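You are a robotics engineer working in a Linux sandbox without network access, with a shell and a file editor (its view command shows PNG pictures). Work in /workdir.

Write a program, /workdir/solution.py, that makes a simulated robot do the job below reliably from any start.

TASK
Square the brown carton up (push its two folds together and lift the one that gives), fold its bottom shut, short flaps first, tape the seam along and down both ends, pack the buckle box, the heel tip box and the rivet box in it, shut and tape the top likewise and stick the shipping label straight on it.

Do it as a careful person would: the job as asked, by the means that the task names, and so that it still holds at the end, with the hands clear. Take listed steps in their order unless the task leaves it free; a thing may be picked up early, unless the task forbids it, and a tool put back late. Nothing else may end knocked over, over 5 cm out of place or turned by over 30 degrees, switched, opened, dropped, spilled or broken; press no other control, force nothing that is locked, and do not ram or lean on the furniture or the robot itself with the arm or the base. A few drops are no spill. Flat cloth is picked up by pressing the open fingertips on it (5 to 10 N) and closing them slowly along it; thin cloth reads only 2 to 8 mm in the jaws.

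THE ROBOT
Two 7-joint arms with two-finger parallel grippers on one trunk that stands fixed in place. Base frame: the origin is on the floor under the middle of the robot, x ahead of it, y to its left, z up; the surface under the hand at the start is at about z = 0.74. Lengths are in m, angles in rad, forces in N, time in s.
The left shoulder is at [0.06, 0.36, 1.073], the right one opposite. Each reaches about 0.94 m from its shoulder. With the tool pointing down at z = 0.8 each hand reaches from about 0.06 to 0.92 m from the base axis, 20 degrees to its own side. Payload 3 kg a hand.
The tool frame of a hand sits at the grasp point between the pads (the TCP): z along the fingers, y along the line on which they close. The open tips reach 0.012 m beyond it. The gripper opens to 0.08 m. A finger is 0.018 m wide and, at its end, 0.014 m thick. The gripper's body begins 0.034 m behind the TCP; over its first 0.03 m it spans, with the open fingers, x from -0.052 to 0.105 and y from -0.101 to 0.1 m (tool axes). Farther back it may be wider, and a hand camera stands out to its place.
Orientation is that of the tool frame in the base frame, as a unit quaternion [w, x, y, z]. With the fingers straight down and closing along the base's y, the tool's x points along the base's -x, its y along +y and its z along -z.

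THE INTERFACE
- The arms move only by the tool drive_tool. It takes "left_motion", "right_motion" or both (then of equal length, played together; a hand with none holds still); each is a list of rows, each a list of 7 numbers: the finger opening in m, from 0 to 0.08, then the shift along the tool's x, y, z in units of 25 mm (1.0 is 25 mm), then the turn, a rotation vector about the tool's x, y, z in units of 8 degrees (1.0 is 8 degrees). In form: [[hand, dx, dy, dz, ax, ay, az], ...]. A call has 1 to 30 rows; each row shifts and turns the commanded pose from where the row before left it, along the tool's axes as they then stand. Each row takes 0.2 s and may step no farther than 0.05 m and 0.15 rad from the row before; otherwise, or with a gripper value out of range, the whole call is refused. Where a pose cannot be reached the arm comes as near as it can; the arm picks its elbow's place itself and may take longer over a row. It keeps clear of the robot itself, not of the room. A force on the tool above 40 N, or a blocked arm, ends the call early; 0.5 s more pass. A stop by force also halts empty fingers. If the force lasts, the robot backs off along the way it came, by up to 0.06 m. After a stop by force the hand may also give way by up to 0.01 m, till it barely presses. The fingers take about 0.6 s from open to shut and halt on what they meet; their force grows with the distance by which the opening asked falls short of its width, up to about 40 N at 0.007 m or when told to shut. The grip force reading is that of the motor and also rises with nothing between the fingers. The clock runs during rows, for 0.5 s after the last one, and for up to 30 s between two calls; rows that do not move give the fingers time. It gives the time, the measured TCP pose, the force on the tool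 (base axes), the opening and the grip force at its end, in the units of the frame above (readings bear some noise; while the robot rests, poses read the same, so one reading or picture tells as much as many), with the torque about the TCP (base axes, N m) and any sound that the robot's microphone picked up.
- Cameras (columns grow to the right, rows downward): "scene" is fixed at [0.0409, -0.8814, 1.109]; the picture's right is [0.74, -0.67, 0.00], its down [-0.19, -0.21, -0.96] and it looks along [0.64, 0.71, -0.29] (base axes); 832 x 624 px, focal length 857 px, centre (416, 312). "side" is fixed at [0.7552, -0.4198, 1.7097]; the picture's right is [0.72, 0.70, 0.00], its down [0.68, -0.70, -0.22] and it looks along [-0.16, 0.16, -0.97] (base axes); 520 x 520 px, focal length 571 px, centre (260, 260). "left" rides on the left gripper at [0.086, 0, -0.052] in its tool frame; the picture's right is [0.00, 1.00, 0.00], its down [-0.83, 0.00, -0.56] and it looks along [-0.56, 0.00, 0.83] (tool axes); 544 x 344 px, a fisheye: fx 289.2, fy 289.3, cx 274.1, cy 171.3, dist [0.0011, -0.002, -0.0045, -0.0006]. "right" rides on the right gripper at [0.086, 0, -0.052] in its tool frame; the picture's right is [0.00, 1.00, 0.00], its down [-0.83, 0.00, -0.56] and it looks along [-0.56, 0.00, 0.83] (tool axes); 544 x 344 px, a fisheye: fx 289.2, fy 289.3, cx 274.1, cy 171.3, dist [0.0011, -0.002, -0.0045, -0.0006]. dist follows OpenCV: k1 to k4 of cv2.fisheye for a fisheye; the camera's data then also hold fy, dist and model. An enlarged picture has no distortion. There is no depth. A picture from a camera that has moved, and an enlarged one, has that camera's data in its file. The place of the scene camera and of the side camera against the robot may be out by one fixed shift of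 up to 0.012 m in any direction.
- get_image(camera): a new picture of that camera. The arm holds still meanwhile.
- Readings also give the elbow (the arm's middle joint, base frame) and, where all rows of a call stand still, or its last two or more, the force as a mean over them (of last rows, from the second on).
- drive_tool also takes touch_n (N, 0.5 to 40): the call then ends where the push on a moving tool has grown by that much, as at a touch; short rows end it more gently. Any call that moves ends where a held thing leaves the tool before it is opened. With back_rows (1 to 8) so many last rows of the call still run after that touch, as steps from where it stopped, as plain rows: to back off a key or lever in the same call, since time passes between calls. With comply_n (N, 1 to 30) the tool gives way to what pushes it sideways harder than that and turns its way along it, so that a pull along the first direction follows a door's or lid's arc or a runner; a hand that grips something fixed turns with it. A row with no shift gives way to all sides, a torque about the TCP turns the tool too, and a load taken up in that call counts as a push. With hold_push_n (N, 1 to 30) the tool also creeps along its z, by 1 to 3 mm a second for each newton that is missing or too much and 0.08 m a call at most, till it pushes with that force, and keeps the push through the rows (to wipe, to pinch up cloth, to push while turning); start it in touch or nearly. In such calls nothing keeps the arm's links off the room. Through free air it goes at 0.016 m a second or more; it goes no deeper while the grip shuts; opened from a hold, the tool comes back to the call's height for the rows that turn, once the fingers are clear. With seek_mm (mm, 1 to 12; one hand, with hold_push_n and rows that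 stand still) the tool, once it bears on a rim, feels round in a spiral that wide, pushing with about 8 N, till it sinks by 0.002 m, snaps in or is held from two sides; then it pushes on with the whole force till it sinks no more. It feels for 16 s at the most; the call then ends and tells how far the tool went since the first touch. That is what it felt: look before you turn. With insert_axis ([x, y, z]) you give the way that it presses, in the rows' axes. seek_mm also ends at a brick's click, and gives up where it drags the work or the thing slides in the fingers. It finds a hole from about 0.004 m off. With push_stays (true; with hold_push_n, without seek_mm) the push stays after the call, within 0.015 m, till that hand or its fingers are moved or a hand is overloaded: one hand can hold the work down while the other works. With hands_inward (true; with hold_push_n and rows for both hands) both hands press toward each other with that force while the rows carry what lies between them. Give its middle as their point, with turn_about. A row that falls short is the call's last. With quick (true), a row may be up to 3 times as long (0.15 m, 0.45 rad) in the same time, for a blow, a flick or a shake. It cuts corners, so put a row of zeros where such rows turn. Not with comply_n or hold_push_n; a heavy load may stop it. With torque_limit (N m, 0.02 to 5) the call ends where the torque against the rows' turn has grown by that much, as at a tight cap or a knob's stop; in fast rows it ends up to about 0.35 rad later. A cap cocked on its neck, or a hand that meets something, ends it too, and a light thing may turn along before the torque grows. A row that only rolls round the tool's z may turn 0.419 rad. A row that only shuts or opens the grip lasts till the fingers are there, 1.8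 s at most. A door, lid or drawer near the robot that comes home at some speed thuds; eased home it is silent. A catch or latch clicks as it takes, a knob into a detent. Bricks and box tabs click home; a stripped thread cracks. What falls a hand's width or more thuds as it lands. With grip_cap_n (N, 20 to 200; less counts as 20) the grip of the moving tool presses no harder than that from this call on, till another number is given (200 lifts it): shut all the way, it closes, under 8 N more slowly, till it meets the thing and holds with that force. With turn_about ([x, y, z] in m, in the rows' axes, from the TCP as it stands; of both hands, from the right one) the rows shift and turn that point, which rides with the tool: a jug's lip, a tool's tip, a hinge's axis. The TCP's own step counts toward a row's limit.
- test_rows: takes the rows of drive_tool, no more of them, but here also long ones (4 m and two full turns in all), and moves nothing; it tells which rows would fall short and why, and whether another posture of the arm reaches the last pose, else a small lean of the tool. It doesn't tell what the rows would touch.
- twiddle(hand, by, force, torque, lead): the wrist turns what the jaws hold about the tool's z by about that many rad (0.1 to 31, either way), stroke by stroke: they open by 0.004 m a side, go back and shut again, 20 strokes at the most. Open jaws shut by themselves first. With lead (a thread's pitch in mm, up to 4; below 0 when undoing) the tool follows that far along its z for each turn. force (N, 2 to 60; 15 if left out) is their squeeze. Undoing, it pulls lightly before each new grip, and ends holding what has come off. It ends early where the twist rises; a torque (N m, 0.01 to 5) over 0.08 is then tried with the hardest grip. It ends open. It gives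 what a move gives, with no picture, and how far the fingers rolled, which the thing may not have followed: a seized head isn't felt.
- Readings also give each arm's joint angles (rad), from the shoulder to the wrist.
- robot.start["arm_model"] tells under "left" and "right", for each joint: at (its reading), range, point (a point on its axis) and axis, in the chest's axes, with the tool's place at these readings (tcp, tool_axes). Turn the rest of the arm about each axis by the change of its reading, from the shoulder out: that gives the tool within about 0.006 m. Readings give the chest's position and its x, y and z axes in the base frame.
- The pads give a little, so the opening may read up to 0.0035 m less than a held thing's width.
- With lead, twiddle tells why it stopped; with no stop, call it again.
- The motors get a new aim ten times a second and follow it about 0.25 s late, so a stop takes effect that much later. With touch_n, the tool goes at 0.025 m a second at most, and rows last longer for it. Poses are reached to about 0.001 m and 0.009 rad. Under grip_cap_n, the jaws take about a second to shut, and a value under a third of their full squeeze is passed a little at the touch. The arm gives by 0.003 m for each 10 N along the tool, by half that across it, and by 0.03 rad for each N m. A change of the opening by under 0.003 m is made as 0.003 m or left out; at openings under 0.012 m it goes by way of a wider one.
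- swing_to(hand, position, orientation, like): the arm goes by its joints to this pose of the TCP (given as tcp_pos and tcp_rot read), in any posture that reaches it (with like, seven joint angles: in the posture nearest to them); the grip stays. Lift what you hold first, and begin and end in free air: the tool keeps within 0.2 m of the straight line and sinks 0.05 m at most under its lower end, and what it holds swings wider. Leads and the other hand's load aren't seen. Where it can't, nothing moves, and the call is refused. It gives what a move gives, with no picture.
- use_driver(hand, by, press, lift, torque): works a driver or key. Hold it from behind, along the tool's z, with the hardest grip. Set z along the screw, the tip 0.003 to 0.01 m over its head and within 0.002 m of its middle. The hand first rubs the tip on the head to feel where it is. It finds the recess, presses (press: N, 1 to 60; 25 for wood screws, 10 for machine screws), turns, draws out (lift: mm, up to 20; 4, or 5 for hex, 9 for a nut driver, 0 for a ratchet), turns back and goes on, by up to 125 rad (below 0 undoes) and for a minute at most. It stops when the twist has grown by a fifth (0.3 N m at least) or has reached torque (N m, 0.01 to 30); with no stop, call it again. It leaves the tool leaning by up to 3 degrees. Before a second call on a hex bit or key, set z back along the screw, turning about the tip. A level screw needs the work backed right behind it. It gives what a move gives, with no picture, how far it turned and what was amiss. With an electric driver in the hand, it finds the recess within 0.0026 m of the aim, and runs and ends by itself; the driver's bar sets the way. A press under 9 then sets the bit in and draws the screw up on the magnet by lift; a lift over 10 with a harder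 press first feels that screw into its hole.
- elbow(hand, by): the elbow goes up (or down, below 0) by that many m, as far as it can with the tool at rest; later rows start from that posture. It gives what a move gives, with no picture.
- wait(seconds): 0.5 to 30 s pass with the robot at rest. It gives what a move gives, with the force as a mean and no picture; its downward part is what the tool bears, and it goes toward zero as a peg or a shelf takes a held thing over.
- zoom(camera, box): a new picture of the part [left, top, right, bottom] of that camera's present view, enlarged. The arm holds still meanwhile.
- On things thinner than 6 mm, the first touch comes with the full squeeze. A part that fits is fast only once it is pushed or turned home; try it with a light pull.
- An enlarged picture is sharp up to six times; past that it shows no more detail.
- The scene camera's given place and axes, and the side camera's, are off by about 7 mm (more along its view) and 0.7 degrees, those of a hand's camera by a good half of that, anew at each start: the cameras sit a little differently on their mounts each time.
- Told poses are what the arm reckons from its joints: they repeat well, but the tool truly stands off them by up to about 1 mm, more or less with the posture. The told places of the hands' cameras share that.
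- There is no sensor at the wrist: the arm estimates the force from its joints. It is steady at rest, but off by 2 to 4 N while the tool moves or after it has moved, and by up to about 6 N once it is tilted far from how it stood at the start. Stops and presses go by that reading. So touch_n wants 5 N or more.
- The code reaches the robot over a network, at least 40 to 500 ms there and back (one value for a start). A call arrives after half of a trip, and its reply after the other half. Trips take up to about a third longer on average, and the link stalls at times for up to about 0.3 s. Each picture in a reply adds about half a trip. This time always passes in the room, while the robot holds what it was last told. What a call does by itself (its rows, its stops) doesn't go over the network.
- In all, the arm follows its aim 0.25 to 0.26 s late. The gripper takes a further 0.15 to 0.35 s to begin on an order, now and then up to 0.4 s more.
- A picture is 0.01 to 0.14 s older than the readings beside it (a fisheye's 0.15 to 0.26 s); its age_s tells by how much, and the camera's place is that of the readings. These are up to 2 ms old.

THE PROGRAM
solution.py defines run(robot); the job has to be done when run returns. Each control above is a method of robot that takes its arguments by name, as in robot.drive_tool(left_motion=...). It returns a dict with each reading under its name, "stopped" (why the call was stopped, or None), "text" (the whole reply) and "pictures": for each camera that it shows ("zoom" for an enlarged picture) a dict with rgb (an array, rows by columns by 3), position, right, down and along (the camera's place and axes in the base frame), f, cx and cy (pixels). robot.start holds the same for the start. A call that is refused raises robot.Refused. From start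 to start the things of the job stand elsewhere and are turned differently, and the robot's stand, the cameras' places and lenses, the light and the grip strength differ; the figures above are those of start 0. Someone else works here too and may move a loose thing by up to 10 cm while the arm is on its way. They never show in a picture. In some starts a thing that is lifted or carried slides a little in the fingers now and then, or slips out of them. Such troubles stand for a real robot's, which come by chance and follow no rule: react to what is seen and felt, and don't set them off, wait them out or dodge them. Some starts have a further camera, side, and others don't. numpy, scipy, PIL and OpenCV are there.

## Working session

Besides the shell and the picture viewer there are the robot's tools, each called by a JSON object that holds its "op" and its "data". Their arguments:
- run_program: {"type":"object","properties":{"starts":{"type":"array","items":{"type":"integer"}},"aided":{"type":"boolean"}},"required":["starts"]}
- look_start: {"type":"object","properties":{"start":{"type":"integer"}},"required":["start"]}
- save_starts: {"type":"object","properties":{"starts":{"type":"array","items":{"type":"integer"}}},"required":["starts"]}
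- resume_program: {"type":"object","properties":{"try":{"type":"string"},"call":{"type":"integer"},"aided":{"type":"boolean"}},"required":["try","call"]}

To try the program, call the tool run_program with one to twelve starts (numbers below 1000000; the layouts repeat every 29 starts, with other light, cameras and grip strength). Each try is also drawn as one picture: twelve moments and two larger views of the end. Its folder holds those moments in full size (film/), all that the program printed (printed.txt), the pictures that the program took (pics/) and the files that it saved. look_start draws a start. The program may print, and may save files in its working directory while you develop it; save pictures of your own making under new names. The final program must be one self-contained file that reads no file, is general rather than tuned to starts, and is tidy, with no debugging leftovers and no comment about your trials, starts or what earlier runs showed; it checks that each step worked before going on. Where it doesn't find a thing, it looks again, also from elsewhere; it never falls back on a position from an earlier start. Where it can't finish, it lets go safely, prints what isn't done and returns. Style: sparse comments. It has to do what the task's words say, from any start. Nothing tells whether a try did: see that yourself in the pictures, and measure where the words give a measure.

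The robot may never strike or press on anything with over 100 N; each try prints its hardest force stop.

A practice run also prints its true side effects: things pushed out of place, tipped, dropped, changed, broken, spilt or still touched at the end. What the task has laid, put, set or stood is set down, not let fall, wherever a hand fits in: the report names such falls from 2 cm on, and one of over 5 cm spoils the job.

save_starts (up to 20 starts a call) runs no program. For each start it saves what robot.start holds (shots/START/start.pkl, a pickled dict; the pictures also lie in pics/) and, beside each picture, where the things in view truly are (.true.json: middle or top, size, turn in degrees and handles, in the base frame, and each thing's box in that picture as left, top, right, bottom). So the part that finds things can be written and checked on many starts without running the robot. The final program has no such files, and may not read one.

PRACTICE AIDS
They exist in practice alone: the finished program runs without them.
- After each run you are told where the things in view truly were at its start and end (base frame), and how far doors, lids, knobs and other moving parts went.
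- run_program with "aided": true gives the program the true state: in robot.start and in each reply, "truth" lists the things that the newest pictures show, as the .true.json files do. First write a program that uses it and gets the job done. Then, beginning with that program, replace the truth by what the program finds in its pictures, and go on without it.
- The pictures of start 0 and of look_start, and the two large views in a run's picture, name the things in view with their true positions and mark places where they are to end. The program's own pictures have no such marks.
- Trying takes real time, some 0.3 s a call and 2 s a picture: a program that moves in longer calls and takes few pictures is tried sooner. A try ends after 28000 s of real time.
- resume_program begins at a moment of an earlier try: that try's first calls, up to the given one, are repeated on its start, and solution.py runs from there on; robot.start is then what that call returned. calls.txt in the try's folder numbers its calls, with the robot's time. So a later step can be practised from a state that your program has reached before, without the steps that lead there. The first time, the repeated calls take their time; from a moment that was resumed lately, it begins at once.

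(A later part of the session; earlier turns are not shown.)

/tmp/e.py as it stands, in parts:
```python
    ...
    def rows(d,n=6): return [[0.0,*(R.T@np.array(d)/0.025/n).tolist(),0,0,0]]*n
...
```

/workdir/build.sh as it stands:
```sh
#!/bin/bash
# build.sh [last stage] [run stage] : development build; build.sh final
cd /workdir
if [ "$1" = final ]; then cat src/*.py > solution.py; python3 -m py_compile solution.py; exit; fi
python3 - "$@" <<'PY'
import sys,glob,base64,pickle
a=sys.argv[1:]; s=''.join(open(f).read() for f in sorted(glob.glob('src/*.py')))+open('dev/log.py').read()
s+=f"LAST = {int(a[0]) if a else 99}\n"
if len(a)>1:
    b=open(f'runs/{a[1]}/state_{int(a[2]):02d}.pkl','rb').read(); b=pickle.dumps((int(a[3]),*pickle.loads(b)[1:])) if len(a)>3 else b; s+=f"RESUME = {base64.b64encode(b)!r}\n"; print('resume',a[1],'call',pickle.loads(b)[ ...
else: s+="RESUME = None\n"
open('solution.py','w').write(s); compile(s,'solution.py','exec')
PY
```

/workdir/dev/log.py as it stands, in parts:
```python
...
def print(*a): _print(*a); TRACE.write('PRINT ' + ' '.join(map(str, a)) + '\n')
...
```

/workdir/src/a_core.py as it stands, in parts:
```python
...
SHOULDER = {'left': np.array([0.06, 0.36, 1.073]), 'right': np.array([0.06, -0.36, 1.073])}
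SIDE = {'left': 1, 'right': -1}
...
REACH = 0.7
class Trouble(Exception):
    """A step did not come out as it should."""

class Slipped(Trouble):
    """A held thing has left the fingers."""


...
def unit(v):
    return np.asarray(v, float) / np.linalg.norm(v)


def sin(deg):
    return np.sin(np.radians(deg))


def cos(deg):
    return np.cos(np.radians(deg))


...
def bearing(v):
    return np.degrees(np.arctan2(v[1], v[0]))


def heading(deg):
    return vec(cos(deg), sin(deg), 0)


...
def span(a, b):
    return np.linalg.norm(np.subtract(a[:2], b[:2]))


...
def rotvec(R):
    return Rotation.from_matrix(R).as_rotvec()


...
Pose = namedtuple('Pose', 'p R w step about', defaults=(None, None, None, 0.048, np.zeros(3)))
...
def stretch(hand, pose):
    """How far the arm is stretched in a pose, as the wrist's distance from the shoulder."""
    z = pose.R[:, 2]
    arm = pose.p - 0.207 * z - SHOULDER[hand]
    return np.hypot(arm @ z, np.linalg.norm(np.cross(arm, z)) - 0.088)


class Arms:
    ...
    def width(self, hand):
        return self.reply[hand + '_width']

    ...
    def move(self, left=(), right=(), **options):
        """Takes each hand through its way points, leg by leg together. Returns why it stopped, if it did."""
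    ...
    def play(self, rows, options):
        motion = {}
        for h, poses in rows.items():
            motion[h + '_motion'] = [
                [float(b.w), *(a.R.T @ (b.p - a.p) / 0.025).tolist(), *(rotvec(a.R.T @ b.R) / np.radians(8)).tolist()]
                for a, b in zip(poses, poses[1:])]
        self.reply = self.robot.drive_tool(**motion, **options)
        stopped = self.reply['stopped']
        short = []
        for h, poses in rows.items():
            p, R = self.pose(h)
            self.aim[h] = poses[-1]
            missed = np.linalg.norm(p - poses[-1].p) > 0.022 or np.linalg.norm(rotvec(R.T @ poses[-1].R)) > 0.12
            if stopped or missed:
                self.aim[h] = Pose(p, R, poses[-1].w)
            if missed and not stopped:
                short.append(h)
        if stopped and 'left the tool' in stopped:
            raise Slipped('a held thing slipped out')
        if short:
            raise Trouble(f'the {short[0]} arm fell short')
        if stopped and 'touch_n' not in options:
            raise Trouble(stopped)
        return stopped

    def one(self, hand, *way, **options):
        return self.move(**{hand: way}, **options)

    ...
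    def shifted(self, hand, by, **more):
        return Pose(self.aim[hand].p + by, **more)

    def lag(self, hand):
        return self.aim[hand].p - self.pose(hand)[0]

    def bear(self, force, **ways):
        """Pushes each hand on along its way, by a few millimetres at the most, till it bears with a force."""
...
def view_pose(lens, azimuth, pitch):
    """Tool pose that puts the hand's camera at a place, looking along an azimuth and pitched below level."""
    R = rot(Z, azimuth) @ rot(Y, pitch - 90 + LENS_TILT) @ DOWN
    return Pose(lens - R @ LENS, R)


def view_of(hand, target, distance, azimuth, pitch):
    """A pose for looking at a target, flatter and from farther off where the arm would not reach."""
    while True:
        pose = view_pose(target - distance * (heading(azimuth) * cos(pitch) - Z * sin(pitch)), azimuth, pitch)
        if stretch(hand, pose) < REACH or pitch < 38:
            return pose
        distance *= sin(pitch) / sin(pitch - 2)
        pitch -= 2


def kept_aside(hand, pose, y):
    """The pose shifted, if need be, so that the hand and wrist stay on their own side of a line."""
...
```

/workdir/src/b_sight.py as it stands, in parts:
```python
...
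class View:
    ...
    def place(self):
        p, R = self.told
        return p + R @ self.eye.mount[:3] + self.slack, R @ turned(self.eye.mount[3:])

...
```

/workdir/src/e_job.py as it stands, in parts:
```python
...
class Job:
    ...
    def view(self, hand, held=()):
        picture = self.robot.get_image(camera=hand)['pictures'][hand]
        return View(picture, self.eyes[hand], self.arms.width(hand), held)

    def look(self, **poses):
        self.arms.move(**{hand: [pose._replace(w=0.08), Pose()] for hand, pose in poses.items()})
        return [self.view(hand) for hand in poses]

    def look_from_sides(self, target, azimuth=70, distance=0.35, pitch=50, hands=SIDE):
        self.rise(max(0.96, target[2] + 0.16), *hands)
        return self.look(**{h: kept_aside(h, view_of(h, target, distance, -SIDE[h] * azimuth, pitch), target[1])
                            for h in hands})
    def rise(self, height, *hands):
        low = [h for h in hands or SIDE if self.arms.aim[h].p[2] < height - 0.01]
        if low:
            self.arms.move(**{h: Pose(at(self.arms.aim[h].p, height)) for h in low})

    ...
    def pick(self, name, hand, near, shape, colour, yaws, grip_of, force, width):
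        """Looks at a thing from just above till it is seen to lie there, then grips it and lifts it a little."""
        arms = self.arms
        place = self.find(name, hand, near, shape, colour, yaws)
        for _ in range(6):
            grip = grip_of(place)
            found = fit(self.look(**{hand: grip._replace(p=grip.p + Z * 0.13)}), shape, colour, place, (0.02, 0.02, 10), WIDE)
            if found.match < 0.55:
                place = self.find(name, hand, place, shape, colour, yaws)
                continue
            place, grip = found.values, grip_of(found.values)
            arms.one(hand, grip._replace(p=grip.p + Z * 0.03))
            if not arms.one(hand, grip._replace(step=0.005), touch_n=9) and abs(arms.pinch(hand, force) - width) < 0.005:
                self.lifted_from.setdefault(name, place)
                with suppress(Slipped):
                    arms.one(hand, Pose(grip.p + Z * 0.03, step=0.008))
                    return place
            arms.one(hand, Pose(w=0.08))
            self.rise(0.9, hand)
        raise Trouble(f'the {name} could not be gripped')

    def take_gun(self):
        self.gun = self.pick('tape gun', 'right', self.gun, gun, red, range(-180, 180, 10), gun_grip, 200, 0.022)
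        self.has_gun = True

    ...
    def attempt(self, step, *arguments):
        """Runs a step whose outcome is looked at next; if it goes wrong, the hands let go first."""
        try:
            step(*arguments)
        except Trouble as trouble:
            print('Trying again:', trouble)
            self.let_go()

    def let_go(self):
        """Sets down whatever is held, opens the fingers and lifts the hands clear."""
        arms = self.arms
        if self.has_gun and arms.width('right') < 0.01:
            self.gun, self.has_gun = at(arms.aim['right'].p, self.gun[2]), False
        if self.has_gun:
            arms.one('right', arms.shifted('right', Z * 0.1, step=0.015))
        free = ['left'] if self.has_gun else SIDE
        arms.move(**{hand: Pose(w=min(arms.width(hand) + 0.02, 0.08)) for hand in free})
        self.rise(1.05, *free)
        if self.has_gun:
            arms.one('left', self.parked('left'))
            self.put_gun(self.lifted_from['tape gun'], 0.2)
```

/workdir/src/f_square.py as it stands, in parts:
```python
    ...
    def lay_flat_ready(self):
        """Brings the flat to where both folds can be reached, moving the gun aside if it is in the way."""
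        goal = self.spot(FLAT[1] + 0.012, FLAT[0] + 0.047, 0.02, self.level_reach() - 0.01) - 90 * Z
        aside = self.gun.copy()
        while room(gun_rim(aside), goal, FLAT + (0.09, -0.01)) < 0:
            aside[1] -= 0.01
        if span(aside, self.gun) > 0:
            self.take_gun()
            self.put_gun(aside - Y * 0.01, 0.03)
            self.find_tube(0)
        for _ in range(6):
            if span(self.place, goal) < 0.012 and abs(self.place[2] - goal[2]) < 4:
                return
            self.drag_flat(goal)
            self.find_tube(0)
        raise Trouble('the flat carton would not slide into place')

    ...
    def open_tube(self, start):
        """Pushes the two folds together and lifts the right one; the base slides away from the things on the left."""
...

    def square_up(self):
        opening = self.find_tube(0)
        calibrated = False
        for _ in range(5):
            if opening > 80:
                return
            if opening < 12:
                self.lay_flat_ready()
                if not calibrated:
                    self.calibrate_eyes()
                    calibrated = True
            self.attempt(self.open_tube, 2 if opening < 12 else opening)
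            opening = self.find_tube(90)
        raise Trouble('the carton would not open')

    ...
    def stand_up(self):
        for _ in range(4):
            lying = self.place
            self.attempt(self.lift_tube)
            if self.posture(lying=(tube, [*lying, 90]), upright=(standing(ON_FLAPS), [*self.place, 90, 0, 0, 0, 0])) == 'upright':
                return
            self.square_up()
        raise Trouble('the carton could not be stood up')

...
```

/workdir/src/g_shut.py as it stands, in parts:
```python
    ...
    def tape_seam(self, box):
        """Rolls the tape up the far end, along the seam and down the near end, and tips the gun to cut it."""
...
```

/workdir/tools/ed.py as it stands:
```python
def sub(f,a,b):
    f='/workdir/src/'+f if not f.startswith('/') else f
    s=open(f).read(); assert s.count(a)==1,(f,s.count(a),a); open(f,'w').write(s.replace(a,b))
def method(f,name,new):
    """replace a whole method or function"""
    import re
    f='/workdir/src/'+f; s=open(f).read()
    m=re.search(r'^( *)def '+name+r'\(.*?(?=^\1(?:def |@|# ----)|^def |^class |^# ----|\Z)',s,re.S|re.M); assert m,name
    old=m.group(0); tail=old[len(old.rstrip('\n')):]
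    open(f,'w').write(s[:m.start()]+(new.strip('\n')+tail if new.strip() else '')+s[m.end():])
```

{"op": "run_program", "data": {"starts": [0], "aided": true}}

```text
start 0: the program ran to its end; ended at 19 s after 9 calls; force stops 0; side effects: none; picture: runs/059_start0/film.png
truly, at the start (base frame, m): brown carton middle [0.55, -0.288, 0.742], turned -98.0 degrees; buckle box middle [0.436, 0.031, 0.766], turned 101.0 degrees; brown carton inside top [0.509, -0.282, 0.818], turned -98.0 degrees; heel tip box middle [0.522, 0.048, 0.767], turned 101.0 degrees; rivet box middle [0.604, 0.064, 0.764], turned 101.0 degrees; shipping label middle [0.722, -0.034, 0.815], turned -91.0 degrees; brown carton front bottom flap middle [0.465, -0.275, 0.742], turned to 0.0 degrees (shut 90.0, open 0.0); brown carton left bottom flap middle [0.473, -0.246, 0.748], turned to 0.0 degrees (shut 90.0, open 0.0); brown carton back bottom flap middle [0.444, -0.424, 0.751], turned to 0.0 degrees (shut 90.0, open 0.0); brown carton right bottom flap middle [0.443, -0.454, 0.744], turned to -0.0 degrees (shut 90.0, open 0.0); brown carton left wall middle [0.555, -0.258, 0.748], turned to 2.0 degrees (shut 90.0, open 0.0); brown carton back wall middle [0.529, -0.436, 0.751], turned to 178.0 degrees (shut 90.0, open 0.0); brown carton right wall middle [0.525, -0.466, 0.744], turned to 2.0 degrees (shut 90.0, open 0.0); order board middle [0.521, 0.038, 0.744], turned 11.0 degrees; brown carton left top flap middle [0.636, -0.269, 0.748], turned to 0.0 degrees (shut 90.0, open 0.0); brown carton front top flap middle [0.636, -0.3, 0.742], turned to 0.0 degrees (shut 90.0, open 0.0)
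truly, at the end (base frame, m): brown carton middle [0.551, -0.287, 0.742], turned -98.0 degrees; buckle box middle [0.436, 0.031, 0.766], turned 101.0 degrees; brown carton inside top [0.509, -0.282, 0.818], turned -98.0 degrees; heel tip box middle [0.522, 0.048, 0.767], turned 101.0 degrees; rivet box middle [0.604, 0.064, 0.764], turned 101.0 degrees; shipping label middle [0.722, -0.034, 0.815], turned -91.0 degrees; brown carton back wall middle [0.529, -0.436, 0.751], turned to 178.0 degrees (shut 90.0, open 0.0); brown carton back bottom flap middle [0.444, -0.424, 0.751], turned to 0.0 degrees (shut 90.0, open 0.0); brown carton front bottom flap middle [0.465, -0.275, 0.742], turned to 0.0 degrees (shut 90.0, open 0.0); brown carton right wall middle [0.525, -0.466, 0.744], turned to 2.0 degrees (shut 90.0, open 0.0); brown carton right bottom flap middle [0.444, -0.454, 0.744], turned to -0.0 degrees (shut 90.0, open 0.0); brown carton left wall middle [0.555, -0.258, 0.748], turned to 2.0 degrees (shut 90.0, open 0.0); brown carton left bottom flap middle [0.473, -0.246, 0.748], turned to 0.2 degrees (shut 90.0, open 0.0); brown carton back top flap middle [0.615, -0.448, 0.751], turned to 0.0 degrees (shut 90.0, open 0.0); order board middle [0.521, 0.038, 0.744], turned 11.0 degrees; brown carton front top flap middle [0.636, -0.3, 0.742], turned to 0.0 degrees (shut 90.0, open 0.0)
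truly, parts that move: brown carton front bottom flap turns from 90 (shut) to 0 (open) degrees: 0 at the start, 0 to 0 on the way, 0 at the end; brown carton left bottom flap turns from 90 (shut) to 0 (open) degrees: 0 at the start, 0 to 0.2 on the way, 0.2 at the end; brown carton back bottom flap turns from 90 (shut) to 0 (open) degrees: 0 at the start, 0 to 0 on the way, 0 at the end; brown carton right bottom flap turns from 90 (shut) to 0 (open) degrees: -0 at the start, -0 to -0 on the way, -0 at the end; brown carton left wall turns from 90 (shut) to 0 (open) degrees: 2 at the start, 2 to 2 on the way, 2 at the end; brown carton back wall turns from 90 (shut) to 0 (open) degrees: 178 at the start, 178 to 178 on the way, 178 at the end; brown carton right wall turns from 90 (shut) to 0 (open) degrees: 2 at the start, 2 to 2 on the way, 2 at the end; brown carton left top flap turns from 90 (shut) to 0 (open) degrees: 0 at the start, 0 to 0 on the way, 0 at the end
free [(array([0. , 0.2, 0.1]), array([-2.,  0.,  2.]), array([ 0.,  0., -0.])), (array([ 0.1, -0.3,  0.3]), array([ 6.,  2., -4.]), array([-1., -1.,  0.]))]
free [(array([0.1, 0.6, 0. ]), array([ 4., -0.,  3.]), array([ 1.,  1., -0.])), (array([0.7, 0.3, 0.5]), array([2., 2., 1.]), array([-2., -1.,  1.]))]
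free [(array([ 0.4, -0.3,  0.7]), array([-2.,  2., -0.]), array([ 1., -0.,  0.])), (array([ 0.4, -0.2,  0. ]), array([4., 4., 2.]), array([ 0., -0., -0.]))]
press [(array([-0.1,  0.4, -6.7]), array([22., -2., -0.]), array([-3.,  4., 13.])), (array([ 0.8, -0.4, -0.1]), array([6., 4., 4.]), array([-1., -0., -0.]))]
touch [(array([ 0.2,  0.2, -6.6]), array([28., -2.,  2.]), array([1., 1., 0.])), (array([0., 0., 0.]), array([0., 0., 0.]), array([-1.,  0.,  1.]))]
stopped in row 6 (right hand): the force on the tool changed by as much as was asked; the commanded pose now lies on the row's line, as far along as the tool got
['stopped', 'text', 'clock', 'left_tcp_pos', 'left_tcp_rot', 'left_contact_force', 'left_ft_torque', 'left_width', 'left_grasp_force', 'left_joint angles', 'left_elbow', 'right_tcp_pos', 'right_tcp_rot', 'right_contact_force', 'right_ft_torque', 'right_width', 'right_grasp_force', 'right_joint angles', 'right_elbow', "right joints allow a turn about the tool's z of", 'chest position', 'chest axes', 'stopped in row 6 (right hand)', 'truth', 'pictures']
wait [(array([-0.1,  0.3, -6.8]), array([22., -2.,  2.]), array([ 1.,  1., -0.])), (array([-0.1,  0. , -0.1]), array([ 2.,  2., -0.]), array([-1.,  0.,  1.]))]
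left row [(array([-0.1,  0.4, -6.8]), array([22., -2.,  2.]), array([ 1.,  1., -0.])), (array([-0.1,  0. , -0.1]), array([ 2.,  2., -0.]), array([-1.,  0.,  1.]))]
up [(array([-0.7,  2.4, -6.8]), array([22., -2.,  2.]), array([-0.,  0., -2.])), (array([ 0.3, -0.3,  0.2]), array([ 0.,  2., -0.]), array([1., 0., 0.]))]
```

```bash
cd /workdir && python3 - <<'E'
exec(open('/workdir/tools/ed.py').read())
sub('a_core.py','''class Slipped(Trouble):''','''class Short(Trouble):
    """An arm has not reached its pose."""


class Slipped(Trouble):''')
sub('a_core.py','''        short = []
        for h, poses in rows.items():
            p, R = self.pose(h)
            self.aim[h] = poses[-1]
            missed = np.linalg.norm(p - poses[-1].p) > 0.022 or np.linalg.norm(rotvec(R.T @ poses[-1].R)) > 0.12
            if stopped or missed:
                self.aim[h] = Pose(p, R, poses[-1].w)
            if missed and not stopped:
                short.append(h)
        if stopped and 'left the tool' in stopped:
            raise Slipped('a held thing slipped out')
        if short:
            raise Trouble(f'the {short[0]} arm fell short')
        if stopped and 'touch_n' not in options:
            raise Trouble(stopped)
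        return stopped
''','''        self.aim.update({h: poses[-1] for h, poses in rows.items()})
        if stopped:
            self.realign(SIDE, 0, 0)
            if 'left the tool' in stopped:
                raise Slipped('a held thing slipped out')
            if 'as was asked' not in stopped:
                raise Trouble('an arm was blocked')
        elif self.realign(rows, 0.022, 0.12):
            raise Short('an arm fell short')
        return stopped

    def realign(self, hands, distance, angle):
        """Rows are relative, so a hand that is too far off its aim takes its measured pose for it. Tells if any was."""
        off = [h for h in hands if np.linalg.norm(self.lag(h)) >= distance
               or np.linalg.norm(rotvec(self.pose(h)[1].T @ self.aim[h].R)) >= angle]
        self.aim.update({h: Pose(*self.pose(h), self.aim[h].w) for h in off})
        return bool(off)
''')
sub('a_core.py','for _ in range(4):\n            missing = force','for _ in range(6):\n            missing = force')
method('a_core.py','view_of','''
def view_of(hand, target, distance, azimuth, pitch):
    """A pose for looking at a target, drawn toward the shoulder where the arm would not reach."""
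    lens = target - distance * (heading(azimuth) * cos(pitch) - Z * sin(pitch))
    while True:
        sight = target - lens
        pose = view_pose(lens, bearing(sight), bearing((span(target, lens), -sight[2])))
        if stretch(hand, pose) < REACH:
            return pose
        lens = lens + unit(SHOULDER[hand] - lens) * 0.01
''')
method('e_job.py','look','''
    def look(self, **poses):
        with suppress(Short):
            self.arms.move(**{hand: [pose._replace(w=0.08), Pose(), Pose()] for hand, pose in poses.items()})
        self.arms.realign(poses, 0.0025, 0.02)
        return [self.view(hand) for hand in poses]
''')
sub('e_job.py','''        arms.move(**{hand: Pose(w=min(arms.width(hand) + 0.02, 0.08)) for hand in free})
        self.rise(1.05, *free)
''','''        arms.move(**{hand: Pose(w=min(arms.width(hand) + 0.02, 0.08)) for hand in free})
        with suppress(Short):
            arms.move(**{hand: arms.shifted(hand, arms.aim[hand].R[:, 2] * -0.03, step=0.01) for hand in free})
        self.rise(1.05, *free)
''')
sub('g_shut.py','''        self.take_gun()
        self.tape_seam(box)''','''        self.take_gun()
        self.arms.bear(12, left=-Z)
        self.tape_seam(box)''')
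sub('f_square.py','''            self.attempt(self.open_tube, 2 if opening < 12 else opening)
''','''            try:
                self.open_tube(2 if opening < 12 else opening)
            except Trouble as trouble:
                print('Trying again:', trouble)
                self.release_folds()
''')
sub('f_square.py','''    def square_up(self):''','''    def release_folds(self):
        """Lets the carton spring back before the hands rise, or they would carry it along."""
        arms, right = self.arms, heading(self.place[2])
        arms.move(left=arms.shifted('left', Z * 0.002 - right * 0.003), right=arms.shifted('right', right * 0.06 + Z * 0.01, step=0.006))
        arms.one('right', arms.shifted('right', right * 0.03 + Z * 0.1))
        self.let_go()

    def square_up(self):''')
E
grep -n "force on the tool changed\|STOP" runs/05[4-8]*/trace.txt | sed 's/.*STOP//' | cut -c1-90 | sed 's/row [0-9]*//' | sort | uniq -c; ./build.sh
```

```text
      1   (left hand):  40 N ; the commanded pose is now the measured one
      1   (right hand):  48 N ; the commanded pose is now the measured on
      1   (right hand): the held thing left the tool; the commanded pose 
      1   (right hand): the held thing left the tool; the commanded pose i SOUND heard: thud
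```

```bash
cd /workdir && python3 - <<'E'
exec(open('/workdir/tools/ed.py').read())
sub('a_core.py',"""            if 'as was asked' not in stopped:
                raise Trouble('an arm was blocked')""","""            if 'touch_n' not in options:
                raise Trouble('an arm was blocked')""")
E
./build.sh
```

```text
(no output)
```

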